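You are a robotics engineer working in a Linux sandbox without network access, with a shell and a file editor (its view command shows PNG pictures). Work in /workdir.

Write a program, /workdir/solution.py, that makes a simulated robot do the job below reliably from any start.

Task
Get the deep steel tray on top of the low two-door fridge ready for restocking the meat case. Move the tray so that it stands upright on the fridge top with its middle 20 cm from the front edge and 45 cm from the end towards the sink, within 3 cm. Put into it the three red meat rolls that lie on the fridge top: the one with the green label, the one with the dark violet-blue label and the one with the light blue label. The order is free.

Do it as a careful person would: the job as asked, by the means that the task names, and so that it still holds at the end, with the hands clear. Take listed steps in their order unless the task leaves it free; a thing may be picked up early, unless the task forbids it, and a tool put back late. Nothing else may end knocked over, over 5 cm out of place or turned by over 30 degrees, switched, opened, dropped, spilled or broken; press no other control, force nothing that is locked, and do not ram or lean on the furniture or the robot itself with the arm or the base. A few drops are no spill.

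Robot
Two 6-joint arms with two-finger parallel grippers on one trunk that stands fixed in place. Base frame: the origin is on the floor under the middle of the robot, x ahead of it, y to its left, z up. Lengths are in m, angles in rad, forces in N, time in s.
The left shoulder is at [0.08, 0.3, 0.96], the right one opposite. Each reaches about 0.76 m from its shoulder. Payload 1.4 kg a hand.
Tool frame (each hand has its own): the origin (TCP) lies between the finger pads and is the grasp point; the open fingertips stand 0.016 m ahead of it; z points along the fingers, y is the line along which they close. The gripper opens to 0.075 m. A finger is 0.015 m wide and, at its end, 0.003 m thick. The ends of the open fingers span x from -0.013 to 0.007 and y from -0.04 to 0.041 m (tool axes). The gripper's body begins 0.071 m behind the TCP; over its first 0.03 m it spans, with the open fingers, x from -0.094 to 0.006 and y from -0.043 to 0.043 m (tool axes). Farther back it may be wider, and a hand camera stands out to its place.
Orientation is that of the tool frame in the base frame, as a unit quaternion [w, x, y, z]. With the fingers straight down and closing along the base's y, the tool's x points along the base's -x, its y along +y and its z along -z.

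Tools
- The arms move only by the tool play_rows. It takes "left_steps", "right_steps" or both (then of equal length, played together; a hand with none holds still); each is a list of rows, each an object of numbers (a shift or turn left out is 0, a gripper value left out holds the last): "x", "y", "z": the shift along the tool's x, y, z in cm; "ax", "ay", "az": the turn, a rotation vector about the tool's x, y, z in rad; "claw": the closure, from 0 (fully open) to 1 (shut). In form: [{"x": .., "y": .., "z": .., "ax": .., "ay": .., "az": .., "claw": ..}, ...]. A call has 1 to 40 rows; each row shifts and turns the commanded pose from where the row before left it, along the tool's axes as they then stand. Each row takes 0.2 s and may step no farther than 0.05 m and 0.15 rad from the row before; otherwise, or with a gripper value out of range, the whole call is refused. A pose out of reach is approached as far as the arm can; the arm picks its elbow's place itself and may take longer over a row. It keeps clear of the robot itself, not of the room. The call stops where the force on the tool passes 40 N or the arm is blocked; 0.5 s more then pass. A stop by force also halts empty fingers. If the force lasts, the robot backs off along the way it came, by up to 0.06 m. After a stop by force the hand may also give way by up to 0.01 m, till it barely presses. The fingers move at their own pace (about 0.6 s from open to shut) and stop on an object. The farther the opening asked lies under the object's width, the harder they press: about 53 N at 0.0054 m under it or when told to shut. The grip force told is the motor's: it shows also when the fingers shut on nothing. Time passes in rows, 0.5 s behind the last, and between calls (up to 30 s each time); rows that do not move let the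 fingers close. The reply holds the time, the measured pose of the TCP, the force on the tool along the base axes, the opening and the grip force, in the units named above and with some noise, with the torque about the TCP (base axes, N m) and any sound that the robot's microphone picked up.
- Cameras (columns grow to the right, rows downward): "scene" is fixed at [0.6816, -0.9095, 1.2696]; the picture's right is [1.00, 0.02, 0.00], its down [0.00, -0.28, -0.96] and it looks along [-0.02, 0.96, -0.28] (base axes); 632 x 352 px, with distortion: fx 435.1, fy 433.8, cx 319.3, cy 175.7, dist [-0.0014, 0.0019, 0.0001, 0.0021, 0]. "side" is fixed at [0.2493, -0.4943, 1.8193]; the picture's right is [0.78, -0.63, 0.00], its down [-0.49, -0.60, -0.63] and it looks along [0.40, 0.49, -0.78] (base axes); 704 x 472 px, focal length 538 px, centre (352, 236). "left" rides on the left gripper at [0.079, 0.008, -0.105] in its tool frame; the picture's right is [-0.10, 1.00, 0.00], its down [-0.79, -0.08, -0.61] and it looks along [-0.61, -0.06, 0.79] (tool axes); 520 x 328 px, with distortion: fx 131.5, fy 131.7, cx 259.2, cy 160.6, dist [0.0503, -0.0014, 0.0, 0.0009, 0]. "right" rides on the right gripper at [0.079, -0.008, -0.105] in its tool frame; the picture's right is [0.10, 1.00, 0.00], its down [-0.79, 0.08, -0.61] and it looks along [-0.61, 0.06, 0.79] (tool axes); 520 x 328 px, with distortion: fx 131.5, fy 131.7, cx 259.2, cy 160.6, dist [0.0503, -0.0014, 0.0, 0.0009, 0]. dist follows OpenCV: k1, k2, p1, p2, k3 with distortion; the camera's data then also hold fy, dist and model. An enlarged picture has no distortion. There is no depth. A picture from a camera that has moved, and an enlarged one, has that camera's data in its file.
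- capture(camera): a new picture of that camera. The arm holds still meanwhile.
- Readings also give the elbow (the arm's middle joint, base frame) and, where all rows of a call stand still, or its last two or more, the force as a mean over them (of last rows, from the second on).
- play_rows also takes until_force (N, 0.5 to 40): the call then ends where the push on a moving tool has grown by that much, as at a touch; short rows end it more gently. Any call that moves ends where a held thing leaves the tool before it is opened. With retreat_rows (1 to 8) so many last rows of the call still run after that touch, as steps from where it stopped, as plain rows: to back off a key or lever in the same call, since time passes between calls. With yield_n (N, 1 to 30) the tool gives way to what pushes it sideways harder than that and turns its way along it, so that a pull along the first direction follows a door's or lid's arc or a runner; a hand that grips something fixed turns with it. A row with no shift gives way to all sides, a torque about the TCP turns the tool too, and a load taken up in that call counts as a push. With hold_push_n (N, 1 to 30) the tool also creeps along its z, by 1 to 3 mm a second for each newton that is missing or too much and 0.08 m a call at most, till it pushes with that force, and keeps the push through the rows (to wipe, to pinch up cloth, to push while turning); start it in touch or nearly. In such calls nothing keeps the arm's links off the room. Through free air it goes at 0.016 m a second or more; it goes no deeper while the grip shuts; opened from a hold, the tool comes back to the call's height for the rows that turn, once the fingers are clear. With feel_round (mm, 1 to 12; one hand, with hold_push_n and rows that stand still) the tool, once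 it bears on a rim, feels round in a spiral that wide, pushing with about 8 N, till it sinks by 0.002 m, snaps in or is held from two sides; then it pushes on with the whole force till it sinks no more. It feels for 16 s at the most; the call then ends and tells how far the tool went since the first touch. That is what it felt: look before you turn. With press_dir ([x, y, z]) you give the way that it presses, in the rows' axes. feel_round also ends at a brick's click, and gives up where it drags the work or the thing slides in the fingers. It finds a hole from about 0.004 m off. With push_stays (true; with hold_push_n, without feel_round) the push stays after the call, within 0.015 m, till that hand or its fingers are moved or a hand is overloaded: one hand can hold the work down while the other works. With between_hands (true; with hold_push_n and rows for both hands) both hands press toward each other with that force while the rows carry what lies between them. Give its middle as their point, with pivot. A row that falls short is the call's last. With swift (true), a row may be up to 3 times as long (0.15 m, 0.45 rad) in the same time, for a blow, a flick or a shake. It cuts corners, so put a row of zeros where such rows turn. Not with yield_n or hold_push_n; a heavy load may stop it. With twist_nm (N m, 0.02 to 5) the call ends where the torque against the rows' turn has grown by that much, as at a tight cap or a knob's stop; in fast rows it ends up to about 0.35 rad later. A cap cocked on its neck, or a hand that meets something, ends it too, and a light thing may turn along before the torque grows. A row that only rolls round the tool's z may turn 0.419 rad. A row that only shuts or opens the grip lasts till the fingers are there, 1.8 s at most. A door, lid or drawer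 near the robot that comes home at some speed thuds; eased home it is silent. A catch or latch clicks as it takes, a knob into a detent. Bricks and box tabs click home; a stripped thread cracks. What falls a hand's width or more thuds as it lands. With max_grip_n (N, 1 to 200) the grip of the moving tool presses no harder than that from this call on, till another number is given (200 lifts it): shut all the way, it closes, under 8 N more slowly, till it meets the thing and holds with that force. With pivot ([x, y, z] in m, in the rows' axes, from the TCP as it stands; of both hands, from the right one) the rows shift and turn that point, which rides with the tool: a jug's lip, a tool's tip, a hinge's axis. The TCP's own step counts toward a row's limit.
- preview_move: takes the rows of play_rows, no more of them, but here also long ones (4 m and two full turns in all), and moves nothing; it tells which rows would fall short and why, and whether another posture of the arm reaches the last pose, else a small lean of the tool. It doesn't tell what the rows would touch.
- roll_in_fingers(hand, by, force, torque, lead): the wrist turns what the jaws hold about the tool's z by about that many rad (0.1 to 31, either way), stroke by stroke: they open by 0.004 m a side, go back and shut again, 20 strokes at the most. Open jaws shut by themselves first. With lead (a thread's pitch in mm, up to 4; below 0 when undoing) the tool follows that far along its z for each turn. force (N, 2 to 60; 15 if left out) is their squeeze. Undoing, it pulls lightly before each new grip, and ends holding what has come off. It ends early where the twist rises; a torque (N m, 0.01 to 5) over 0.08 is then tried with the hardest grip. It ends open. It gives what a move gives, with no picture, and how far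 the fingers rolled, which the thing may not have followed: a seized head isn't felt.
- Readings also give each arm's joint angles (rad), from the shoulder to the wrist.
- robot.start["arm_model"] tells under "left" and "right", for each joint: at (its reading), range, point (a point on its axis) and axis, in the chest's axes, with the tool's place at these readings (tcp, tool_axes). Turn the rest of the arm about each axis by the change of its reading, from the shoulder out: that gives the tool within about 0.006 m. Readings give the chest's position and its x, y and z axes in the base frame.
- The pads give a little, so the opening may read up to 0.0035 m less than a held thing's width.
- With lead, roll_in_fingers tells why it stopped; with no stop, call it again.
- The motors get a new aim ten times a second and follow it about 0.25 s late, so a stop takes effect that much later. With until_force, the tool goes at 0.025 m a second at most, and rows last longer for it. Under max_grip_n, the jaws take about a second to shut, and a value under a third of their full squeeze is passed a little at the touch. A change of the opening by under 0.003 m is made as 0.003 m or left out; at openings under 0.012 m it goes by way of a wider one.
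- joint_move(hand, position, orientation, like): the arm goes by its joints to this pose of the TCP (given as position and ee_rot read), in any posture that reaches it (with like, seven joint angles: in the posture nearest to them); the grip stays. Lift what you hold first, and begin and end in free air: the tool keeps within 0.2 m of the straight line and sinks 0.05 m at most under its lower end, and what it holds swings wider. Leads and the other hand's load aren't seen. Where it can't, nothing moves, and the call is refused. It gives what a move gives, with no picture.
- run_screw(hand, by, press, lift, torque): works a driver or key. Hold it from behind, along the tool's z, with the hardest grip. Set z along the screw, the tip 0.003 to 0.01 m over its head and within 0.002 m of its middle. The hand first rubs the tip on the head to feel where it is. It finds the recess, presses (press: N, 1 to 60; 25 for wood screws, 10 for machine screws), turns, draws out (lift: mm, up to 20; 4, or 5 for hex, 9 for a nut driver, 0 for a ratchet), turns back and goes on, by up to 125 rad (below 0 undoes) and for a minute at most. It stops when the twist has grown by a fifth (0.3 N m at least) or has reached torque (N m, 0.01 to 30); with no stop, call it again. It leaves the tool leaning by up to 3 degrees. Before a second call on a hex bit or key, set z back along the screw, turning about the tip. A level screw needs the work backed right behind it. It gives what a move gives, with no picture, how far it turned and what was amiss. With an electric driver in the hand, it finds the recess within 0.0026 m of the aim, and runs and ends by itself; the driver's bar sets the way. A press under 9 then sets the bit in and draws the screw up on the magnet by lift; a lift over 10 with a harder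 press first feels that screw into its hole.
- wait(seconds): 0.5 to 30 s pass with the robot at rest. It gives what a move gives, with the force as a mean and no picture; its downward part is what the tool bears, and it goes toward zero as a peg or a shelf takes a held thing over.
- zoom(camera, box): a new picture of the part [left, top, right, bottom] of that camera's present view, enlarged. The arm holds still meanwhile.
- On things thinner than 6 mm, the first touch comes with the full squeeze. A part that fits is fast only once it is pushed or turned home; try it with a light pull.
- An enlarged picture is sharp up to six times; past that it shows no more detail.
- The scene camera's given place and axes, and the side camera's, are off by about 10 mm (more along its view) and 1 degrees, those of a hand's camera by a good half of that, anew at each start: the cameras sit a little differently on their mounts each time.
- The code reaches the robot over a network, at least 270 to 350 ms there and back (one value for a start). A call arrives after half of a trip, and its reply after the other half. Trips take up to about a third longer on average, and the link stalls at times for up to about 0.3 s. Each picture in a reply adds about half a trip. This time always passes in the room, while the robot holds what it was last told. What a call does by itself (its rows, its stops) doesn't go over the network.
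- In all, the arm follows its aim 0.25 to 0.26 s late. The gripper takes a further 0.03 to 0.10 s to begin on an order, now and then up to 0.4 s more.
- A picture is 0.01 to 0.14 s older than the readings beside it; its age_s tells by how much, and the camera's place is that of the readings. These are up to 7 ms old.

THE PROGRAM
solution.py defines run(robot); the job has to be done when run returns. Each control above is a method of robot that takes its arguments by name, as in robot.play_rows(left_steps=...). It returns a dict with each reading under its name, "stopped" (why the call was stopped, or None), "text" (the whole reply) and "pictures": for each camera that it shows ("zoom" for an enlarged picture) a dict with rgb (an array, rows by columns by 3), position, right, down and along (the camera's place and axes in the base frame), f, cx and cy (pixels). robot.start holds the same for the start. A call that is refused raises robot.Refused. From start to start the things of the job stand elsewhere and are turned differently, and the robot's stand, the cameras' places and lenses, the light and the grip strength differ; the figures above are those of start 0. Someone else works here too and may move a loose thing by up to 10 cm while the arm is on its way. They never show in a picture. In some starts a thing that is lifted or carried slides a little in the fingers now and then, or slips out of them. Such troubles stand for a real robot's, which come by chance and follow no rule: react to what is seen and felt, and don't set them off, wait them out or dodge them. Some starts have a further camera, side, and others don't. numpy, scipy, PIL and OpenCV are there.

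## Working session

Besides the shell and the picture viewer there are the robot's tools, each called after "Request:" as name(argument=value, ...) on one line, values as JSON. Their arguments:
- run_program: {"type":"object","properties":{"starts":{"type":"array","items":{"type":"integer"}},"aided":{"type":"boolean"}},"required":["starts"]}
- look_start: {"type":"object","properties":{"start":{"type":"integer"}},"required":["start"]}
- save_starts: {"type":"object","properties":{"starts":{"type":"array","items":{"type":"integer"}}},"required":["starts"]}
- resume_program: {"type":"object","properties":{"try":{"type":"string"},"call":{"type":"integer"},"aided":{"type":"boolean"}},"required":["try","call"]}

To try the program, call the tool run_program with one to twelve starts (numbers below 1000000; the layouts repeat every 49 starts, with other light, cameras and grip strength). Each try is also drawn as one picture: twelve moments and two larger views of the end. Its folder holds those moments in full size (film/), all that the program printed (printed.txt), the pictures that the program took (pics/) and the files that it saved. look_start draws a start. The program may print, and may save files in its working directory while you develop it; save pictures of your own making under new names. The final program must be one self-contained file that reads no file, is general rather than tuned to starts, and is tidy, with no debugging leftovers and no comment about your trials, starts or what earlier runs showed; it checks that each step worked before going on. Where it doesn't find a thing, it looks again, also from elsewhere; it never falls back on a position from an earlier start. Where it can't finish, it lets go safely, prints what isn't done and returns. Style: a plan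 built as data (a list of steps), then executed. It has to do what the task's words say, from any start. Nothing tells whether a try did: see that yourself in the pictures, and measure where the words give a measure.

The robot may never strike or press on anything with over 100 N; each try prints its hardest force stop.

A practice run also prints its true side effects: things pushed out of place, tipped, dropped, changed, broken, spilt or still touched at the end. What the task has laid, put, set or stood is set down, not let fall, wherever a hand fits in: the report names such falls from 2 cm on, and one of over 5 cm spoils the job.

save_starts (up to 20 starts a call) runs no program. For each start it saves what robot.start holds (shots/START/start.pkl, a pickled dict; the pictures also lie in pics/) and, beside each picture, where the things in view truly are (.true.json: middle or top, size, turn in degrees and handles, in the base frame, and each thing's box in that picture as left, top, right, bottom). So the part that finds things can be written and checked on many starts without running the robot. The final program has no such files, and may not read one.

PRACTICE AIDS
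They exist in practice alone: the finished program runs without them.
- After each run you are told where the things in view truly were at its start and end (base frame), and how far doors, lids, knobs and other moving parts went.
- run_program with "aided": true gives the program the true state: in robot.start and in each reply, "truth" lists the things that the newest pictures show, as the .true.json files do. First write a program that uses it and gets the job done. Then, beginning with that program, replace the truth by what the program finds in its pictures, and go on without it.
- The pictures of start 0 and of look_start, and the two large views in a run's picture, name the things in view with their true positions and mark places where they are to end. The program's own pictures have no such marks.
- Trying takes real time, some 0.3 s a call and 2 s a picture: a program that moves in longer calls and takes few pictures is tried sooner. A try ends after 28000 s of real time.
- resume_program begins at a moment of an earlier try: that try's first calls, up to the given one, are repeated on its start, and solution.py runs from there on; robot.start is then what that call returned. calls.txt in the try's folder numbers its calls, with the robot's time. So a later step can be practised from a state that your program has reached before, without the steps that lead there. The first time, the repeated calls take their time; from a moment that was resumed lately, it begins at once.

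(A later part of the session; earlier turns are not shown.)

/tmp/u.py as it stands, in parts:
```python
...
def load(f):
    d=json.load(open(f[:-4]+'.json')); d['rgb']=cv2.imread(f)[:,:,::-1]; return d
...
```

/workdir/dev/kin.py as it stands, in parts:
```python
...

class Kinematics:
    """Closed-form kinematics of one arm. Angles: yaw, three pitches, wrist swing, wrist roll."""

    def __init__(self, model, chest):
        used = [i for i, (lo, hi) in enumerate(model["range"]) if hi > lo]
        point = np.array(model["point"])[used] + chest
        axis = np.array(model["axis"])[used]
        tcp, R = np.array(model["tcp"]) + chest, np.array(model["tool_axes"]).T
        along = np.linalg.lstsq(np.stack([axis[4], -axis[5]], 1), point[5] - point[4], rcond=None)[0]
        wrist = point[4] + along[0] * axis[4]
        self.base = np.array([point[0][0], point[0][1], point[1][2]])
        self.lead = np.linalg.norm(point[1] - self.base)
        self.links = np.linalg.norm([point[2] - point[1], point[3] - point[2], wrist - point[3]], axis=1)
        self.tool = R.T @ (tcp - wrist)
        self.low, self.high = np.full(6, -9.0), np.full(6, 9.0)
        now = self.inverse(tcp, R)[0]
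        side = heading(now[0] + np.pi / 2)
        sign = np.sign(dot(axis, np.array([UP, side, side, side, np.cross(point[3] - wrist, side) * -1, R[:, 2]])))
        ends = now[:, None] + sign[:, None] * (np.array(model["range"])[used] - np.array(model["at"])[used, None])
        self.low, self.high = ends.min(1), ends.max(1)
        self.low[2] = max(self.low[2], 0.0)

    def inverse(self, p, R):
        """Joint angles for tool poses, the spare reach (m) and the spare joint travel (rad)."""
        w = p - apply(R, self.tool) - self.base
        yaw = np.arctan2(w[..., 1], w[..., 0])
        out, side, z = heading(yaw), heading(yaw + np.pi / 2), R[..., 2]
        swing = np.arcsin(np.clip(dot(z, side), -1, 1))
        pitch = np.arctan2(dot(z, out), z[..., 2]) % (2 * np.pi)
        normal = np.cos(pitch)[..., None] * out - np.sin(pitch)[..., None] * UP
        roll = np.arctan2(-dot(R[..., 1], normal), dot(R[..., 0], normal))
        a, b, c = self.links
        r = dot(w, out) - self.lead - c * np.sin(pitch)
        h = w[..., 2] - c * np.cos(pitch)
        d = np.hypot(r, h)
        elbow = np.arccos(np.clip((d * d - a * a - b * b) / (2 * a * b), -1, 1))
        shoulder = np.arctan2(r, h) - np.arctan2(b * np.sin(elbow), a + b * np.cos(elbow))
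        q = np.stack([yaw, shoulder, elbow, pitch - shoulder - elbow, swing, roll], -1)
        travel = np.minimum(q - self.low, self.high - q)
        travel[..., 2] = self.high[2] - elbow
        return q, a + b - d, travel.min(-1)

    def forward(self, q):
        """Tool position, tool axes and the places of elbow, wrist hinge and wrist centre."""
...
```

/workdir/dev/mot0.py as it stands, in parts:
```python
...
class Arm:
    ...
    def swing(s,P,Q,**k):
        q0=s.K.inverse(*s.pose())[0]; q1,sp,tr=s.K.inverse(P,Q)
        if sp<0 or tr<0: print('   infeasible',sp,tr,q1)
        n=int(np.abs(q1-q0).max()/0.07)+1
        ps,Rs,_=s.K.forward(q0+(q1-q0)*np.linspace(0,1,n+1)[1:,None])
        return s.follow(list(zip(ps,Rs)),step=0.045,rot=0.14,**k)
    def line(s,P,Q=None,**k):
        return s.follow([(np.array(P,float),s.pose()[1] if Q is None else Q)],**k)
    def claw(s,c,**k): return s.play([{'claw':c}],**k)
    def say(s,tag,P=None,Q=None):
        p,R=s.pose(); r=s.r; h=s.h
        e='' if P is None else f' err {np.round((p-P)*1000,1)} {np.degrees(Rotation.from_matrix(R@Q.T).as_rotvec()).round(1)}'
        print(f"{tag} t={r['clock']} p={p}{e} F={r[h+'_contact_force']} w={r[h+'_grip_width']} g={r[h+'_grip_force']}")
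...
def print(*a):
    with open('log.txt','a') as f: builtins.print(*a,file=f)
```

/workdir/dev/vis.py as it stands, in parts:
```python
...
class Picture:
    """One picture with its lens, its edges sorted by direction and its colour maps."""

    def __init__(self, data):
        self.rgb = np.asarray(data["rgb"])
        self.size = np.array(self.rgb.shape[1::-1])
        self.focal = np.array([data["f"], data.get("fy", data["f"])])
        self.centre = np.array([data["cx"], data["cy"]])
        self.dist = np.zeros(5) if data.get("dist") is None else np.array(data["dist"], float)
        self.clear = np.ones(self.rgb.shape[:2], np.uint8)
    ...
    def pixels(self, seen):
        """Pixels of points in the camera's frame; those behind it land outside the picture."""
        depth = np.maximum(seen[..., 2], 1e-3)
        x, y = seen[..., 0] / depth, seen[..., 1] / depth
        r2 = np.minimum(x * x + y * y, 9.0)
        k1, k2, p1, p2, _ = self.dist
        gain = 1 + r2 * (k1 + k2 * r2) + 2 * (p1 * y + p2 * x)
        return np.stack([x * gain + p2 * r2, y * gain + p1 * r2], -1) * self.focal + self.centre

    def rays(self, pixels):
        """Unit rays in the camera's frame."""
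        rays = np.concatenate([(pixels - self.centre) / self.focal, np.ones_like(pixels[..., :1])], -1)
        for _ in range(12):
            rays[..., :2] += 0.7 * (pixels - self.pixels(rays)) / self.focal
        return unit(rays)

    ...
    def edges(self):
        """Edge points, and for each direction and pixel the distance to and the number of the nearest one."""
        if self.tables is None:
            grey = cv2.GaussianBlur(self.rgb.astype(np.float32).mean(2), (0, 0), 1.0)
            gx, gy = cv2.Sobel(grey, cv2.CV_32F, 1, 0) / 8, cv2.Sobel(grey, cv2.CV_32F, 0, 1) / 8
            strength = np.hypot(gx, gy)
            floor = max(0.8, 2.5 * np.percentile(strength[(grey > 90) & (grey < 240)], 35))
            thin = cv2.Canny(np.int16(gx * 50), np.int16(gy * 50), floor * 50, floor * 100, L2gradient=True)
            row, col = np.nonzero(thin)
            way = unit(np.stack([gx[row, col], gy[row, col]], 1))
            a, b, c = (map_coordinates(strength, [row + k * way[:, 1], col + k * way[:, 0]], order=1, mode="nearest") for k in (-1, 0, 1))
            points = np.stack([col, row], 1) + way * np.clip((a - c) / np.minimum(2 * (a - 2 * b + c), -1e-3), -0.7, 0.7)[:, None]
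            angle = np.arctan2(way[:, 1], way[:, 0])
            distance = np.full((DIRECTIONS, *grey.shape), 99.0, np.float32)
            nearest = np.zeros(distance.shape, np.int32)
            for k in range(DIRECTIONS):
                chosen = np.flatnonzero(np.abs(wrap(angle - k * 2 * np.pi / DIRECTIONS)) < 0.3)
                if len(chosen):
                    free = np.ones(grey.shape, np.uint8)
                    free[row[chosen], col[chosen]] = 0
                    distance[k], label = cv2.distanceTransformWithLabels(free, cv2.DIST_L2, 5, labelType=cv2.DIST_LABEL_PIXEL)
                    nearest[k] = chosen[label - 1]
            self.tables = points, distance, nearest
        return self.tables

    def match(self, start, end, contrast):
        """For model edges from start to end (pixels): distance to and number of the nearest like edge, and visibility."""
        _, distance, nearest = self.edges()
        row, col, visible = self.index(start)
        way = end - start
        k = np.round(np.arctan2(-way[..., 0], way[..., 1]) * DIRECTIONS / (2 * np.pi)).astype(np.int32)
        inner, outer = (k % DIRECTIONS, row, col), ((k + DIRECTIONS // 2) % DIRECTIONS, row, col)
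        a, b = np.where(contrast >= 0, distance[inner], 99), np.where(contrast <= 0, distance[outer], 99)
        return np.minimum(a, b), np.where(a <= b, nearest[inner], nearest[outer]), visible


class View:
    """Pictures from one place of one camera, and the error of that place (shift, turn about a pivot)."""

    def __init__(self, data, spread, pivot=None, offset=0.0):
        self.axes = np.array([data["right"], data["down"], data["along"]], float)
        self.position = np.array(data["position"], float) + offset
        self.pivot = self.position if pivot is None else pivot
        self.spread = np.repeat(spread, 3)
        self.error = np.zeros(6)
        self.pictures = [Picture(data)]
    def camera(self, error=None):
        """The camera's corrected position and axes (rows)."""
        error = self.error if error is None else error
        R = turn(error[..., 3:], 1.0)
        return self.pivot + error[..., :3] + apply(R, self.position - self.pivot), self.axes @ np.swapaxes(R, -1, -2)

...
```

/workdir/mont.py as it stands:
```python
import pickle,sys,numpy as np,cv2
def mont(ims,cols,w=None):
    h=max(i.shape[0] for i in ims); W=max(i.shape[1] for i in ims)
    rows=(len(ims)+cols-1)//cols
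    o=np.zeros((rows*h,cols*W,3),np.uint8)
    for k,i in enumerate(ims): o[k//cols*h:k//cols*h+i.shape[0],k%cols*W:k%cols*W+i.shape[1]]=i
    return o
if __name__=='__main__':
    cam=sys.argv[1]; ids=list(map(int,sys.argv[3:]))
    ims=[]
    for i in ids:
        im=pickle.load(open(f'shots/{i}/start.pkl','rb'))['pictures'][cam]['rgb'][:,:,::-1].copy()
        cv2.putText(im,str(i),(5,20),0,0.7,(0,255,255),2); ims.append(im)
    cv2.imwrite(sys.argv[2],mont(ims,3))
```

```bash
cd /workdir; mkdir -p src; cat > src/a_geo.py <<'E'
"""Sets the steel tray at its place on the fridge top and lays the three meat rolls into it."""
from collections import namedtuple
from functools import partial

import cv2
import numpy as np
from scipy.ndimage import map_coordinates
from scipy.spatial.transform import Rotation

# The fridge top and the things on it (m). Flat things have a pose (x, y, yaw), rolls (x, y, z, yaw, pitch, spin).
TOP_HEIGHT, TOP_HALF = 0.87, np.array([0.35, 0.45])
GOAL = np.array([0.20, 0.45]) - TOP_HALF
TRAY_HALF, TRAY_HEIGHT, TRAY_CORNER, FLANGE, TRAY_FLOOR = np.array([0.1325, 0.1625]), 0.10, 0.03, 0.014, 0.004
ROLL_RADIUS, ROLL_HALF = 0.0312, 0.049
LABEL_HUES = {"green": 132, "violet-blue": 250, "light blue": 195}
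FULL_OPENING = 0.075

UP = np.array([0.0, 0.0, 1.0])
RANDOM = np.random.default_rng(0)


class Trouble(Exception):
    """Something went otherwise than planned; the step has to begin anew."""


# ---------------------------------------------------------------- geometry

def norm(v):
    return np.linalg.norm(v, axis=-1)


def unit(v):
    return v / norm(v)[..., None]


def dot(a, b):
    return (a * b).sum(-1)


def wrap(a, period=2 * np.pi):
    return (a + period / 2) % period - period / 2


def heading(a):
    a = np.asarray(a, float)
    return np.stack([np.cos(a), np.sin(a), np.zeros_like(a)], -1)


def bearing(v):
    return np.arctan2(v[..., 1], v[..., 0])


def turn(axis, angle=1.0):
    v = np.asarray(axis, float) * np.asarray(angle, float)[..., None]
    return Rotation.from_rotvec(v.reshape(-1, 3)).as_matrix().reshape(v.shape + (3,))


def flip(R):
    return np.swapaxes(R, -1, -2)


def apply(R, v):
    return (R @ np.asarray(v, float)[..., None])[..., 0]


def place(points, pose):
    """Points of a flat thing in the base frame."""
    pose = np.asarray(pose)[..., None, :]
    c, s = np.cos(pose[..., 2]), np.sin(pose[..., 2])
    x, y, z = np.moveaxis(points, -1, 0)
    return np.stack([pose[..., 0] + c * x - s * y, pose[..., 1] + s * x + c * y, TOP_HEIGHT + z + 0 * c], -1)


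def local(points, pose):
    """Base-frame points in the frame of a flat thing."""
    return (np.asarray(points) - [pose[0], pose[1], TOP_HEIGHT]) @ turn(UP, pose[2])


def beyond(points, pose, half):
    """How far points lie outside a flat thing's rectangle, seen from above (below zero: inside)."""
    over = np.abs(local(points, pose)[..., :2]) - half
    return norm(np.maximum(over, 0)) + np.minimum(over.max(-1), 0)


def roll_axes(pose):
    """Axes of a roll: x along it, z through its label."""
    return turn(UP, pose[..., 3]) @ turn([0, 1, 0], pose[..., 4]) @ turn([1, 0, 0], pose[..., 5])


def search(cost, first, step, rounds=14, count=200, keep=20):
    """Minimise a vectorised cost by evolving the best of the first samples. Returns the best and its cost."""
    pool, costs = first[:0], np.zeros(0)
    for k in range(rounds):
        pool, costs = np.vstack([pool, first]), np.concatenate([costs] + [cost(part) for part in np.array_split(first, len(first) // 500 + 1)])
        best = np.argsort(costs)[:keep]
        pool, costs = pool[best], costs[best]
        a, b, c = pool[RANDOM.integers(len(pool), size=(3, count))]
        noise = RANDOM.normal(size=a.shape) * step * 0.1 ** (k / rounds + RANDOM.random((count, 1)))
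        first = a + RANDOM.random((count, 1)) * 0.8 * (b - c) + noise
    return pool[0], costs[0]


def around(middle, spread, count):
    return np.vstack([middle, middle + RANDOM.normal(size=(count - 1, len(middle))) * spread])


E
python3 - <<'E'
s=open('/workdir/dev/kin.py').read()
s=s[s.index('class Kinematics'):]
s=s.replace("np.linalg.norm(point[1] - self.base)","norm(point[1] - self.base)").replace("np.linalg.norm([point[2] - point[1], point[3] - point[2], wrist - point[3]], axis=1)","norm(np.array([point[2] - point[1], point[3] - point[2], wrist - point[3]]))").replace("np.arctan2(w[..., 1], w[..., 0])","bearing(w)").replace("np.cross(point[3] - wrist, side) * -1","np.cross(wrist - point[3], side)")
open('/workdir/src/a_geo.py','a').write(s+"\n\n")
E
cat > src/b_vis.py <<'E'
# ---------------------------------------------------------------- seeing

def edge_samples(corners, spacing, contrast):
    """Rows of point, tangent and contrast (+1: brighter to the left, -1: darker, 0: either) along a polyline."""
    rows = []
    for a, b in zip(corners[:-1], corners[1:]):
        count = max(1, round(norm(b - a) / spacing))
        rows += [[*(a + (k + 0.5) / count * (b - a)), *unit(b - a), contrast] for k in range(count)]
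    return np.array(rows)


def outline(half, corner, height, spacing, contrast):
    """Edge samples anticlockwise round a rectangle with rounded corners."""
    corners = []
    for k, signs in enumerate([(1, 1), (-1, 1), (-1, -1), (1, -1)]):
        centre = np.r_[(half - corner) * signs, height]
        corners += [centre + corner * heading((k + part) * np.pi / 2) for part in ((0.25, 0.75) if corner else (0,))]
    return edge_samples(np.array(corners + corners[:1]), spacing, contrast)


def finger_edges():
    """The open fingers' outline as the hand camera sees it, in the tool frame."""
    outer = np.array([(0.006, 0.0392, 0.011), (0.006, 0.0513, -0.03), (0.006, 0.0639, -0.06)])
    inner = np.array([(-0.04, 0.0375, -0.035), (-0.005, 0.0375, 0.016)])
    return np.vstack([edge_samples(line * [1, side, 1], 0.005, side) for line in (outer, inner) for side in (1, -1)])


def hand_hulls(opening):
    """Convex parts of the hand that cover its camera's picture, in the tool frame."""
    finger = np.array([(0.007, 0, 0.016), (-0.011, 0, 0.016), (0.007, 0.027, -0.058), (0.007, 0.032, -0.07),
                       (-0.04, 0, -0.035), (-0.04, 0.027, -0.075), (-0.09, 0, -0.065)]) + [0, opening / 2, 0]
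    return [finger, finger * [1, -1, 1], np.array([(0.003, y, z) for y in (0.04, -0.04) for z in (-0.062, -0.12)])]


Skin = namedtuple("Skin", "points normals areas kinds")
RED, LABEL, PALE, BLACK = range(4)


def roll_skin(spacing):
    """Samples of a roll's surface with the kind of colour that its wrapper has there."""
    arc, angle = np.meshgrid(np.arange(-0.092 + spacing / 2, 0.092, spacing), np.arange(0, 2 * np.pi, spacing / ROLL_RADIUS))
    arc, angle = (arc + (angle / spacing * ROLL_RADIUS % 2 - 0.5) * spacing / 2).ravel(), wrap(angle).ravel()
    bend = np.sign(arc) * np.maximum(np.abs(arc) - ROLL_HALF, 0) / ROLL_RADIUS
    normals = np.stack([np.sin(bend), np.cos(bend) * np.sin(angle), np.cos(bend) * np.cos(angle)], 1)
    points = ROLL_RADIUS * normals + np.clip(arc, -ROLL_HALF, ROLL_HALF)[:, None] * [1, 0, 0]
    off = np.degrees(np.abs(angle))
    kinds = np.select([np.abs(arc) > 0.078, (off > 122) & (np.abs(arc) > 0.045), (off > 104) | (np.abs(arc) > 0.072),
                       (off > 90) | (np.abs(arc + 0.0105) > 0.041), (np.abs(arc + 0.0105) > 0.0325) | ((arc < -0.029) & (off < 42))],
                      [BLACK, BLACK, PALE, RED, PALE], LABEL)
    return Skin(*(np.float32(a) for a in (points, normals, np.cos(bend) * spacing ** 2)), kinds)


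TOP_EDGES = outline(TOP_HALF, 0, 0, 0.03, 1)
TRAY_EDGES = np.vstack([outline(TRAY_HALF + 0.002, TRAY_CORNER, TRAY_HEIGHT, 0.02, 0),
                        outline(TRAY_HALF + 0.001 - FLANGE, TRAY_CORNER - FLANGE, TRAY_HEIGHT, 0.02, -1)])
COARSE_SKIN, FINE_SKIN = roll_skin(0.0115), roll_skin(0.0049)
DIRECTIONS = 24


class Picture:
    """One picture with its lens, its edges sorted by direction and its colour maps."""

    def __init__(self, data):
        self.rgb = np.asarray(data["rgb"])
        self.size = self.rgb.shape[1::-1]
        self.focal = np.float32([data["f"], data.get("fy", data["f"])])
        self.centre = np.float32([data["cx"], data["cy"]])
        self.dist = np.float32(np.zeros(5) if data.get("dist") is None else data["dist"])
        self.clear = np.ones(self.rgb.shape[:2], np.uint8)
        self.edge_tables, self.colour_maps = None, {}

    def pixels(self, seen):
        """Pixels of points in the camera's frame; those behind it land outside the picture."""
        depth = np.maximum(seen[..., 2], 1e-3)
        x, y = seen[..., 0] / depth, seen[..., 1] / depth
        r2 = np.minimum(x * x + y * y, 9.0)
        k1, k2, p1, p2, _ = self.dist
        gain = 1 + r2 * (k1 + k2 * r2) + 2 * (p1 * y + p2 * x)
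        return np.stack([x * gain + p2 * r2, y * gain + p1 * r2], -1) * self.focal + self.centre

    def rays(self, pixels):
        """Unit rays in the camera's frame."""
        rays = np.concatenate([(pixels - self.centre) / self.focal, np.ones_like(pixels[..., :1])], -1)
        for _ in range(12):
            rays[..., :2] += 0.7 * (pixels - self.pixels(rays)) / self.focal
        return unit(rays)

    def index(self, pixels):
        """Rows, columns, and whether the pixels are in the picture and not covered."""
        col, row = pixels[..., 0], pixels[..., 1]
        inside = (col > 1) & (row > 1) & (col < self.size[0] - 2) & (row < self.size[1] - 2)
        row, col = (np.where(inside, a + 0.5, 0).astype(np.int32) for a in (row, col))
        return row, col, inside & (self.clear[row, col] > 0)

    def cover(self, seen):
        """Leave out what lies behind a convex body, given by points in the camera's frame."""
        hull = cv2.convexHull(np.int32(np.clip(self.pixels(seen), -3000, 3000)))
        cv2.fillConvexPoly(self.clear, hull, 0)
        cv2.polylines(self.clear, [hull], True, 0, int(self.focal[0] * 0.03) + 1)

    def edges(self):
        """Edge points, and for each direction and pixel the distance to and the number of the nearest one."""
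        if self.edge_tables is None:
            grey = cv2.GaussianBlur(self.rgb.astype(np.float32).mean(2), (0, 0), 1.0)
            gx, gy = cv2.Sobel(grey, cv2.CV_32F, 1, 0) / 8, cv2.Sobel(grey, cv2.CV_32F, 0, 1) / 8
            strength = np.hypot(gx, gy)
            floor = max(0.8, 2.5 * np.percentile(strength[(grey >= np.percentile(grey, 30)) & (grey <= max(240, np.median(grey)))], 35))
            thin = cv2.Canny(np.int16(gx * 50), np.int16(gy * 50), floor * 50, floor * 100, L2gradient=True)
            row, col = np.nonzero(thin * self.clear)
            way = unit(np.stack([gx[row, col], gy[row, col]], 1))
            a, b, c = (map_coordinates(strength, [row + k * way[:, 1], col + k * way[:, 0]], order=1, mode="nearest") for k in (-1, 0, 1))
            points = np.stack([col, row], 1) + way * np.clip((a - c) / np.minimum(2 * (a - 2 * b + c), -1e-3), -0.7, 0.7)[:, None]
            distance = np.full((DIRECTIONS, *grey.shape), 99.0, np.float32)
            nearest = np.zeros(distance.shape, np.int32)
            for k in range(DIRECTIONS):
                chosen = np.flatnonzero(np.abs(wrap(bearing(way) - k * 2 * np.pi / DIRECTIONS)) < 0.3)
                if len(chosen):
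                    free = np.ones(grey.shape, np.uint8)
                    free[row[chosen], col[chosen]] = 0
                    distance[k], label = cv2.distanceTransformWithLabels(free, cv2.DIST_L2, 5, labelType=cv2.DIST_LABEL_PIXEL)
                    nearest[k] = chosen[label - 1]
            self.edge_tables = points, distance, nearest
        return self.edge_tables

    def match(self, start, end, contrast):
        """For model edges from start to end (pixels): distance to and number of the nearest like edge, and visibility."""
        _, distance, nearest = self.edges()
        row, col, visible = self.index(start)
        k = np.round((bearing(end - start) - np.pi / 2) * DIRECTIONS / (2 * np.pi)).astype(np.int32)
        left, right = (k % DIRECTIONS, row, col), ((k + DIRECTIONS // 2) % DIRECTIONS, row, col)
        a, b = np.where(contrast >= 0, distance[left], 99), np.where(contrast <= 0, distance[right], 99)
        return np.minimum(a, b), np.where(a <= b, nearest[left], nearest[right]), visible

    def colours(self, label):
        """For each kind of colour on the roll with this label: how much each pixel speaks for it (-1.5 to 1)."""
        if label not in self.colour_maps:
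            rgb = cv2.GaussianBlur(self.rgb.astype(np.float32), (0, 0), 0.6) + 1
            level = rgb.max(2)
            plain = (level > 50) & (level < 245) & (rgb.min(2) > 0.65 * level)
            if plain.any():
                rgb /= np.median((rgb / rgb.mean(2, keepdims=True))[plain], 0)
            hue, saturation, value = cv2.split(cv2.cvtColor(rgb, cv2.COLOR_RGB2HSV))
            vivid = np.clip((saturation * value / (value + 15) - 0.18) / 0.27, 0, 1)
            red, own, *others = (vivid * np.clip((32 - np.abs(wrap(hue - middle, 360))) / 12, 0, 1) for middle in
                                 [2, LABEL_HUES[label]] + [h for name, h in LABEL_HUES.items() if name != label])
            other = sum(others)
            dark = np.clip(2.0 - 4.0 * value / np.percentile(value, 60), 0, 1)
            maps = [2 * red - 1 - 0.5 * (own + other), 1.6 * own - 0.6 - 0.9 * (red + other),
                    -0.5 * (red + own + other), 0.6 * dark * (1 - vivid) - 0.3 - 0.5 * (red + own + other)]
            self.colour_maps[label] = np.stack([cv2.GaussianBlur(m, (0, 0), 0.8) for m in maps])
        return self.colour_maps[label]


class View:
    """Pictures from one place of one camera, and the error of that place (shift, turn about a pivot)."""

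    def __init__(self, pictures, position, axes, pivot, spread):
        self.pictures, self.position, self.axes, self.pivot = pictures, position, axes, pivot
        self.spread = np.repeat(spread, 3)
        self.error = np.zeros(6)

    def camera(self, error=None):
        """The camera's corrected position and axes (rows)."""
        error = self.error if error is None else error
        R = turn(error[..., 3:])
        return self.pivot + error[..., :3] + apply(R, self.position - self.pivot), self.axes @ flip(R)

    def as_read(self, p, R):
        """The pose that the arm has to read for the tool to be truly at p, R."""
        return p - self.error[:3], turn(-self.error[3:]) @ R

    def seen(self, points, error=None):
        position, axes = self.camera(error)
        return (points - position[..., None, :]) @ flip(axes)

    def cover(self, points):
        for picture in self.pictures:
            picture.cover(self.seen(points))

    def ends(self, model, pose, error=None):
        """Both ends of each model edge sample in the camera's frame."""
        return [self.seen(place(model[:, :3] + d * model[:, 3:6], pose), error) for d in (0.0, 0.005)]

    def support(self, model, pose, error=None, slack=1.5):
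        """How many samples of the model lie on edges, and how many are in sight, summed over the pictures."""
        found = total = 0
        ends = self.ends(model, pose, error)
        for picture in self.pictures:
            distance, _, visible = picture.match(*map(picture.pixels, ends), model[:, 6])
            found = found + (visible / (1 + (distance / slack) ** 2)).sum(-1)
            total = total + visible.sum(-1)
        return np.array([found, total])

    def register(self, model, pose, first=None):
        """Find the error of this view from a thing whose pose is known. Returns the share of its edges that fit."""
        def cost(error, slack):
            return 0.5 * (np.minimum(np.abs(error / self.spread), 3) ** 2).sum(-1) - self.support(model, pose, error, slack)[0]

        first = around(self.error, self.spread, 3000) if first is None else first
        starts = [search(partial(cost, slack=4.0), part, self.spread, rounds=8)[0] for part in np.array_split(first, 3)]
        self.error = search(partial(cost, slack=1.5), np.vstack([around(e, self.spread / 5, 150) for e in starts]), self.spread / 3)[0]
        found, total = self.support(model, pose)
        return found / max(total, len(model) / 3)

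    def likeness(self, label, poses, skin, tray):
        """The solid angle in which rolls at these poses look as they should, and the solid angle in sight."""
        position, axes = self.camera()
        A, offset = roll_axes(poses), poses[:, :3] - position
        seen = skin.points @ np.float32(flip(axes @ A)) + np.float32(offset @ axes.T)[:, None]
        facing = np.float32(-apply(flip(A), offset)) @ skin.normals.T - dot(skin.points, skin.normals)
        angles = np.maximum(facing, 0) * skin.areas / dot(seen, seen) ** 1.5
        if tray is not None:
            eye = np.float32(local(position, tray))
            rays = seen @ np.float32(axes @ turn(UP, tray[2]))
            rim = np.minimum((TRAY_HEIGHT - eye[2]) / np.minimum(rays[..., 2], -1e-3), 1)
            inside = [(np.abs(eye[0] + t * rays[..., 0]) < TRAY_HALF[0] - 0.01) & (np.abs(eye[1] + t * rays[..., 1]) < TRAY_HALF[1] - 0.01) for t in (1, rim)]
            angles = angles * (inside[0] == inside[1])
        found = total = 0
        for picture in self.pictures:
            row, col, visible = picture.index(picture.pixels(seen))
            found = found + (angles * visible * picture.colours(label)[skin.kinds, row, col]).sum(-1)
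            total = total + (angles * visible).sum(-1)
        return np.array([found, total])

    def spots(self, label, height, count):
        """Places at this height where the pictures show the label's colour or red."""
        position, axes = self.camera()
        spots = []
        for picture in self.pictures:
            for kind in (LABEL, LABEL, RED):
                pixels = np.argwhere((picture.colours(label)[kind] > 0.2) & (picture.clear > 0))[:, ::-1]
                if len(pixels):
                    rays = picture.rays(RANDOM.choice(pixels, count).astype(float)) @ axes
                    spots.append(position + rays * (height - position[2]) / np.minimum(rays[:, 2:], -1e-3))
        return np.vstack(spots + [np.zeros((0, 3))])


def adjust(views, models, poses, spreads, slacks=(3, 2, 2, 1.5, 1, 1, 1)):
    """Fit the poses of flat things and the views' errors to the edges together. Returns the poses."""
    count = len(models)
    state = np.concatenate([np.ravel(poses)] + [view.error for view in views])
    anchor = np.concatenate([np.ravel(poses), np.zeros(6 * len(views))])
    firmness = np.concatenate([np.ravel(spreads)] + [view.spread for view in views]) ** -2.0
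    nudges = np.vstack([np.zeros(9), np.eye(9) * 1e-5])
    for slack in slacks:
        normal, pull = np.diag(firmness), firmness * (anchor - state)
        for v, view in enumerate(views):
            for m, model in enumerate(models):
                which = np.r_[3 * m:3 * m + 3, 3 * count + 6 * v:3 * count + 6 * v + 6]
                trial = state[which] + nudges
                for picture in view.pictures:
                    start, end = map(picture.pixels, view.ends(model, trial[:, :3], trial[:, 3:]))
                    distance, number, visible = picture.match(start[0], end[0], model[:, 6])
                    use = visible & (distance < 3 * slack)
                    across = unit((end[0] - start[0])[use] + 1e-9)[:, ::-1] * [1, -1]
                    miss = dot(picture.edges()[0][number[use]] - start[0, use], across)
                    slope = dot(start[1:, use] - start[0, use], across) / 1e-5
                    weight = 0.3 / (1 + (miss / slack) ** 2) ** 2
                    normal[np.ix_(which, which)] += (slope * weight) @ slope.T
                    pull[which] += slope @ (weight * miss)
        state = state + np.linalg.solve(normal, pull)
    for view, error in zip(views, state[3 * count:].reshape(-1, 6)):
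        view.error = error
    return state[:3 * count].reshape(-1, 3)


E
cat > dev/e6.py <<'E'
def proj(p,X):
    d=np.asarray(X)-p['position']; z=d@p['along']
    xy=np.stack([d@p['right']/z,d@p['down']/z],-1); r2=(xy**2).sum(-1,keepdims=True)
    k=p.get('dist',[0,0]);xy=xy*(1+k[0]*r2+k[1]*r2*r2)
    return xy*[p['f'],p.get('fy',p['f'])]+[p['cx'],p['cy']]
def run(robot):
    import pickle
    out={}
    for h,sg in (('left',1),('right',-1)):
        a=Arm(robot,h);a.line([*a.pose()[0][:2],1.02])
        P,Q,_=a.K.forward(np.array([-0.15*sg,-0.19,0.7,1.68,0.47*sg,0.94*sg]));a.swing(P,Q);a.line(P,Q);a.say(h,P,Q)
        o={'r0':a.r,'open':robot.capture(camera=h)['pictures'][h]};a.claw(1,max_grip_n=10);o['r']=a.r
        p=o['wide']=robot.capture(camera=h)['pictures'][h]
        X=[[x,y,z] for x in(.33,.88) for y in((-.05,.48) if sg>0 else(-.4,.1)) for z in[.95 if sg>0 else .9]]
        u=proj(p,X);b=np.r_[u.min(0),u.max(0)].clip(0,[520,328,520,328]).astype(int).tolist();print(b)
        o['zoom']=robot.zoom(camera=h,box=b)['pictures']['zoom'];out[h]=o
    pickle.dump(out,open('data.pkl','wb'))
E
cat dev/kin.py dev/mot0.py dev/e6.py > solution.py
```

```text
(no output)
```

Request:
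run_program(starts=[3,8,16,22,23,26,32,37,40,44,46,48], aided=true)

```text
start 3: the program ran to its end; ended at 27 s after 14 calls; force stops 0; side effects: none; picture: runs/011_start3/film.png
truly, at the start (base frame, m): steel pan middle [0.602, 0.249, 0.92], turned -90.0 degrees; bench fridge top top [0.698, 0.13, 0.87], turned -90.0 degrees; one-pound lean beef roll middle [0.626, -0.192, 0.901], turned -98.0 degrees; one-pound ground sirloin roll middle [0.432, -0.121, 0.901], turned 51.0 degrees; one-pound ground round roll middle [0.762, -0.225, 0.901], turned 46.0 degrees; left bench fridge door middle [0.37, 0.353, 0.546], turned to 0.0 degrees (shut 0.0, open 105.0); right bench fridge door middle [0.37, -0.093, 0.546], turned to 0.0 degrees (shut 0.0, open 105.0)
truly, at the end (base frame, m): steel pan middle [0.602, 0.249, 0.92], turned -90.0 degrees; bench fridge top top [0.698, 0.13, 0.87], turned -90.0 degrees; one-pound lean beef roll middle [0.626, -0.192, 0.901], turned -98.0 degrees; one-pound ground sirloin roll middle [0.432, -0.121, 0.901], turned 51.0 degrees; one-pound ground round roll middle [0.762, -0.225, 0.901], turned 46.0 degrees
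truly, parts that move: left bench fridge door turns from 0 (shut) to 105 (open) degrees: 0 at the start, 0 to 0 on the way, 0 at the end; right bench fridge door turns from 0 (shut) to 105 (open) degrees: 0 at the start, 0 to 0 on the way, 0 at the end

start 8: the program ran to its end; ended at 25 s after 14 calls; force stops 0; side effects: none; picture: runs/011_start8/film.png
truly, at the start (base frame, m): steel pan middle [0.662, 0.256, 0.92], turned -90.0 degrees; bench fridge top top [0.648, 0.08, 0.87], turned -90.0 degrees; one-pound lean beef roll middle [0.526, -0.304, 0.901], turned -129.0 degrees; one-pound ground sirloin roll middle [0.447, -0.098, 0.901], turned 72.0 degrees; one-pound ground round roll middle [0.819, -0.218, 0.901], turned -118.0 degrees
truly, at the end (base frame, m): steel pan middle [0.662, 0.256, 0.92], turned -90.0 degrees; bench fridge top top [0.648, 0.08, 0.87], turned -90.0 degrees; one-pound lean beef roll middle [0.526, -0.304, 0.901], turned -129.0 degrees; one-pound ground sirloin roll middle [0.447, -0.098, 0.901], turned 72.0 degrees; one-pound ground round roll middle [0.819, -0.218, 0.901], turned -118.0 degrees

start 16: the program ran to its end; ended at 26 s after 14 calls; force stops 0; side effects: none; picture: runs/011_start16/film.png
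truly, at the start (base frame, m): steel pan middle [0.658, 0.23, 0.92], turned -90.0 degrees; bench fridge top top [0.648, 0.13, 0.87], turned -90.0 degrees; one-pound lean beef roll middle [0.6, -0.211, 0.901], turned 97.0 degrees; one-pound ground sirloin roll middle [0.397, -0.089, 0.901], turned -121.0 degrees; one-pound ground round roll middle [0.762, -0.064, 0.901], turned -70.0 degrees; log card middle [0.5, 0.76, 0.88], turned -86.0 degrees; right bench fridge door middle [0.32, -0.093, 0.546], turned to 0.0 degrees (shut 0.0, open 105.0)
truly, at the end (base frame, m): steel pan middle [0.658, 0.23, 0.92], turned -90.0 degrees; bench fridge top top [0.648, 0.13, 0.87], turned -90.0 degrees; one-pound lean beef roll middle [0.6, -0.211, 0.901], turned 97.0 degrees; one-pound ground sirloin roll middle [0.397, -0.089, 0.901], turned -121.0 degrees; one-pound ground round roll middle [0.762, -0.064, 0.901], turned -70.0 degrees
truly, parts that move: right bench fridge door turns from 0 (shut) to 105 (open) degrees: 0 at the start, 0 to 0 on the way, 0 at the end

start 22: the program ran to its end; ended at 25 s after 14 calls; force stops 0; side effects: none; picture: runs/011_start22/film.png
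truly, at the start (base frame, m): steel pan middle [0.636, 0.138, 0.92], turned -90.0 degrees; bench fridge top top [0.648, -0.02, 0.87], turned -90.0 degrees; one-pound lean beef roll middle [0.523, -0.308, 0.901], turned -85.0 degrees; one-pound ground sirloin roll middle [0.371, -0.172, 0.901], turned 119.0 degrees; one-pound ground round roll middle [0.788, -0.284, 0.901], turned -23.0 degrees; log card middle [0.5, 0.61, 0.88], turned -86.0 degrees
truly, at the end (base frame, m): steel pan middle [0.636, 0.138, 0.92], turned -90.0 degrees; bench fridge top top [0.648, -0.02, 0.87], turned -90.0 degrees; one-pound lean beef roll middle [0.523, -0.308, 0.901], turned -85.0 degrees; one-pound ground sirloin roll middle [0.371, -0.172, 0.901], turned 119.0 degrees; one-pound ground round roll middle [0.788, -0.284, 0.901], turned -23.0 degrees

start 23: the program ran to its end; ended at 26 s after 14 calls; force stops 0; side effects: none; picture: runs/011_start23/film.png
truly, at the start (base frame, m): steel pan middle [0.508, 0.314, 0.92], turned -90.0 degrees; bench fridge top top [0.648, 0.18, 0.87], turned -90.0 degrees; one-pound lean beef roll middle [0.49, -0.196, 0.901], turned 61.0 degrees; one-pound ground sirloin roll middle [0.325, -0.148, 0.901], turned 95.0 degrees; one-pound ground round roll middle [0.707, -0.176, 0.901], turned -53.0 degrees
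truly, at the end (base frame, m): steel pan middle [0.508, 0.314, 0.92], turned -90.0 degrees; bench fridge top top [0.648, 0.18, 0.87], turned -90.0 degrees; one-pound lean beef roll middle [0.49, -0.196, 0.901], turned 61.0 degrees; one-pound ground sirloin roll middle [0.325, -0.148, 0.901], turned 95.0 degrees; one-pound ground round roll middle [0.707, -0.176, 0.901], turned -53.0 degrees

start 26: the program ran to its end; ended at 28 s after 14 calls; force stops 0; side effects: none; picture: runs/011_start26/film.png
truly, at the start (base frame, m): steel pan middle [0.671, 0.212, 0.92], turned -90.0 degrees; bench fridge top top [0.748, 0.18, 0.87], turned -90.0 degrees; one-pound lean beef roll middle [0.508, -0.136, 0.901], turned 95.0 degrees; one-pound ground sirloin roll middle [0.435, 0.057, 0.901], turned 76.0 degrees; one-pound ground round roll middle [0.813, -0.105, 0.901], turned -107.0 degrees; left bench fridge door middle [0.42, 0.403, 0.546], turned to 0.0 degrees (shut 0.0, open 105.0); right bench fridge door middle [0.42, -0.043, 0.546], turned to 0.0 degrees (shut 0.0, open 105.0)
truly, at the end (base frame, m): steel pan middle [0.671, 0.212, 0.92], turned -90.0 degrees; bench fridge top top [0.748, 0.18, 0.87], turned -90.0 degrees; one-pound lean beef roll middle [0.508, -0.136, 0.901], turned 95.0 degrees; one-pound ground sirloin roll middle [0.435, 0.057, 0.901], turned 76.0 degrees; one-pound ground round roll middle [0.813, -0.105, 0.901], turned -107.0 degrees
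truly, parts that move: left bench fridge door turns from 0 (shut) to 105 (open) degrees: 0 at the start, 0 to 0 on the way, 0 at the end; right bench fridge door turns from 0 (shut) to 105 (open) degrees: 0 at the start, 0 to 0 on the way, 0 at the end

start 32: the program ran to its end; ended at 27 s after 14 calls; force stops 0; side effects: none; picture: runs/011_start32/film.png
truly, at the start (base frame, m): steel pan middle [0.71, 0.271, 0.92], turned -90.0 degrees; bench fridge top top [0.698, 0.13, 0.87], turned -90.0 degrees; one-pound lean beef roll middle [0.582, -0.114, 0.901], turned 20.0 degrees; one-pound ground sirloin roll middle [0.411, -0.158, 0.901], turned 102.0 degrees; one-pound ground round roll middle [0.804, -0.192, 0.901], turned -155.0 degrees; left bench fridge door middle [0.37, 0.353, 0.546], turned to 0.0 degrees (shut 0.0, open 105.0); right bench fridge door middle [0.37, -0.093, 0.546], turned to 0.0 degrees (shut 0.0, open 105.0)
truly, at the end (base frame, m): steel pan middle [0.71, 0.271, 0.92], turned -90.0 degrees; bench fridge top top [0.698, 0.13, 0.87], turned -90.0 degrees; one-pound lean beef roll middle [0.582, -0.114, 0.901], turned 20.0 degrees; one-pound ground sirloin roll middle [0.411, -0.158, 0.901], turned 102.0 degrees; one-pound ground round roll middle [0.804, -0.192, 0.901], turned -155.0 degrees
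truly, parts that move: left bench fridge door turns from 0 (shut) to 105 (open) degrees: 0 at the start, 0 to 0 on the way, 0 at the end; right bench fridge door turns from 0 (shut) to 105 (open) degrees: 0 at the start, 0 to 0 on the way, 0 at the end

start 37: the program ran to its end; ended at 26 s after 14 calls; force stops 0; side effects: none; picture: runs/011_start37/film.png
truly, at the start (base frame, m): steel pan middle [0.477, 0.209, 0.92], turned -90.0 degrees; bench fridge top top [0.648, -0.02, 0.87], turned -90.0 degrees; one-pound lean beef roll middle [0.595, -0.397, 0.901], turned 161.0 degrees; one-pound ground sirloin roll middle [0.339, -0.184, 0.901], turned -104.0 degrees; one-pound ground round roll middle [0.8, -0.36, 0.901], turned 16.0 degrees; log card middle [0.5, 0.61, 0.88], turned -86.0 degrees
truly, at the end (base frame, m): steel pan middle [0.477, 0.209, 0.92], turned -90.0 degrees; bench fridge top top [0.648, -0.02, 0.87], turned -90.0 degrees; one-pound lean beef roll middle [0.595, -0.397, 0.901], turned 161.0 degrees; one-pound ground sirloin roll middle [0.339, -0.184, 0.901], turned -104.0 degrees; one-pound ground round roll middle [0.8, -0.36, 0.901], turned 16.0 degrees

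start 40: the program ran to its end; ended at 28 s after 14 calls; force stops 0; side effects: none; picture: runs/011_start40/film.png
truly, at the start (base frame, m): steel pan middle [0.696, 0.149, 0.92], turned -90.0 degrees; bench fridge top top [0.698, 0.08, 0.87], turned -90.0 degrees; one-pound lean beef roll middle [0.516, -0.268, 0.901], turned 88.0 degrees; one-pound ground sirloin roll middle [0.48, -0.046, 0.901], turned 108.0 degrees; one-pound ground round roll middle [0.789, -0.274, 0.901], turned -142.0 degrees; left bench fridge door middle [0.37, 0.303, 0.546], turned to 0.0 degrees (shut 0.0, open 105.0); right bench fridge door middle [0.37, -0.143, 0.546], turned to 0.0 degrees (shut 0.0, open 105.0)
truly, at the end (base frame, m): steel pan middle [0.696, 0.149, 0.92], turned -90.0 degrees; bench fridge top top [0.698, 0.08, 0.87], turned -90.0 degrees; one-pound lean beef roll middle [0.516, -0.268, 0.901], turned 88.0 degrees; one-pound ground sirloin roll middle [0.48, -0.046, 0.901], turned 108.0 degrees; one-pound ground round roll middle [0.789, -0.274, 0.901], turned -142.0 degrees
truly, parts that move: left bench fridge door turns from 0 (shut) to 105 (open) degrees: 0 at the start, 0 to 0 on the way, 0 at the end; right bench fridge door turns from 0 (shut) to 105 (open) degrees: 0 at the start, 0 to 0 on the way, 0 at the end

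start 44: the program ran to its end; ended at 27 s after 14 calls; force stops 0; side effects: none; picture: runs/011_start44/film.png
truly, at the start (base frame, m): steel pan middle [0.719, 0.214, 0.92], turned -90.0 degrees; bench fridge top top [0.748, 0.18, 0.87], turned -90.0 degrees; one-pound lean beef roll middle [0.603, -0.205, 0.901], turned -169.0 degrees; one-pound ground sirloin roll middle [0.46, 0.044, 0.901], turned -4.0 degrees; one-pound ground round roll middle [0.809, -0.126, 0.901], turned 15.0 degrees; left bench fridge door middle [0.42, 0.403, 0.546], turned to 0.0 degrees (shut 0.0, open 105.0); right bench fridge door middle [0.42, -0.043, 0.546], turned to 0.0 degrees (shut 0.0, open 105.0)
truly, at the end (base frame, m): steel pan middle [0.719, 0.214, 0.92], turned -90.0 degrees; bench fridge top top [0.748, 0.18, 0.87], turned -90.0 degrees; one-pound lean beef roll middle [0.603, -0.205, 0.901], turned -169.0 degrees; one-pound ground sirloin roll middle [0.46, 0.044, 0.901], turned -4.0 degrees; one-pound ground round roll middle [0.809, -0.126, 0.901], turned 15.0 degrees
truly, parts that move: left bench fridge door turns from 0 (shut) to 105 (open) degrees: 0 at the start, 0 to 0 on the way, 0 at the end; right bench fridge door turns from 0 (shut) to 105 (open) degrees: 0 at the start, 0 to 0 on the way, 0 at the end

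start 46: the program ran to its end; ended at 26 s after 14 calls; force stops 0; side effects: none; picture: runs/011_start46/film.png
truly, at the start (base frame, m): steel pan middle [0.45, 0.21, 0.92], turned -90.0 degrees; bench fridge top top [0.698, 0.13, 0.87], turned -90.0 degrees; one-pound lean beef roll middle [0.516, -0.239, 0.901], turned 3.0 degrees; one-pound ground sirloin roll middle [0.555, -0.053, 0.901], turned -33.0 degrees; one-pound ground round roll middle [0.721, -0.248, 0.901], turned -170.0 degrees; right bench fridge door middle [0.37, -0.093, 0.546], turned to 0.0 degrees (shut 0.0, open 105.0)
truly, at the end (base frame, m): steel pan middle [0.45, 0.21, 0.92], turned -90.0 degrees; bench fridge top top [0.698, 0.13, 0.87], turned -90.0 degrees; one-pound lean beef roll middle [0.516, -0.239, 0.901], turned 3.0 degrees; one-pound ground sirloin roll middle [0.555, -0.053, 0.901], turned -33.0 degrees; one-pound ground round roll middle [0.721, -0.248, 0.901], turned -170.0 degrees
truly, parts that move: right bench fridge door turns from 0 (shut) to 105 (open) degrees: 0 at the start, 0 to 0 on the way, 0 at the end

start 48: the program ran to its end; ended at 26 s after 14 calls; force stops 0; side effects: none; picture: runs/011_start48/film.png
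truly, at the start (base frame, m): steel pan middle [0.58, 0.162, 0.92], turned -90.0 degrees; bench fridge top top [0.648, 0.13, 0.87], turned -90.0 degrees; one-pound lean beef roll middle [0.548, -0.19, 0.901], turned -70.0 degrees; one-pound ground sirloin roll middle [0.362, -0.188, 0.901], turned 38.0 degrees; one-pound ground round roll middle [0.764, -0.165, 0.901], turned -126.0 degrees; log card middle [0.5, 0.76, 0.88], turned -86.0 degrees; right bench fridge door middle [0.32, -0.093, 0.546], turned to 0.0 degrees (shut 0.0, open 105.0)
truly, at the end (base frame, m): steel pan middle [0.58, 0.162, 0.92], turned -90.0 degrees; bench fridge top top [0.648, 0.13, 0.87], turned -90.0 degrees; one-pound lean beef roll middle [0.548, -0.19, 0.901], turned -70.0 degrees; one-pound ground sirloin roll middle [0.362, -0.188, 0.901], turned 38.0 degrees; one-pound ground round roll middle [0.764, -0.165, 0.901], turned -126.0 degrees
truly, parts that move: right bench fridge door turns from 0 (shut) to 105 (open) degrees: 0 at the start, 0 to 0 on the way, 0 at the end
```

```bash
cd /workdir; cat runs/011_start3/log.txt; python3 - <<'E'
import pickle,cv2,sys
from mont import mont
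ims=[]
for i in (8,23,46):
    o=pickle.load(open(f'runs/011_start{i}/data.pkl','rb'))
    for h in('left','right'):
        for k in('wide','zoom'): ims.append(o[h][k]['rgb'][:,:,::-1].copy())
cv2.imwrite('/tmp/m.png',mont(ims,4))
E
```

```text
left t=6.3 p=[0.3182 0.3689 1.3017] err [-1.1 -0.1  3. ] [-0.3 -0.5 -0. ] F=[-2.0, 1.1, -5.9] w=0.075 g=0.1
[68, 0, 250, 244]
right t=19.6 p=[ 0.3183 -0.3694  1.3001] err [-1.  -0.4  1.3] [-0.1  0.  -0. ] F=[2.3, 2.0, 4.6] w=0.075 g=0.1
[279, 37, 458, 248]
```

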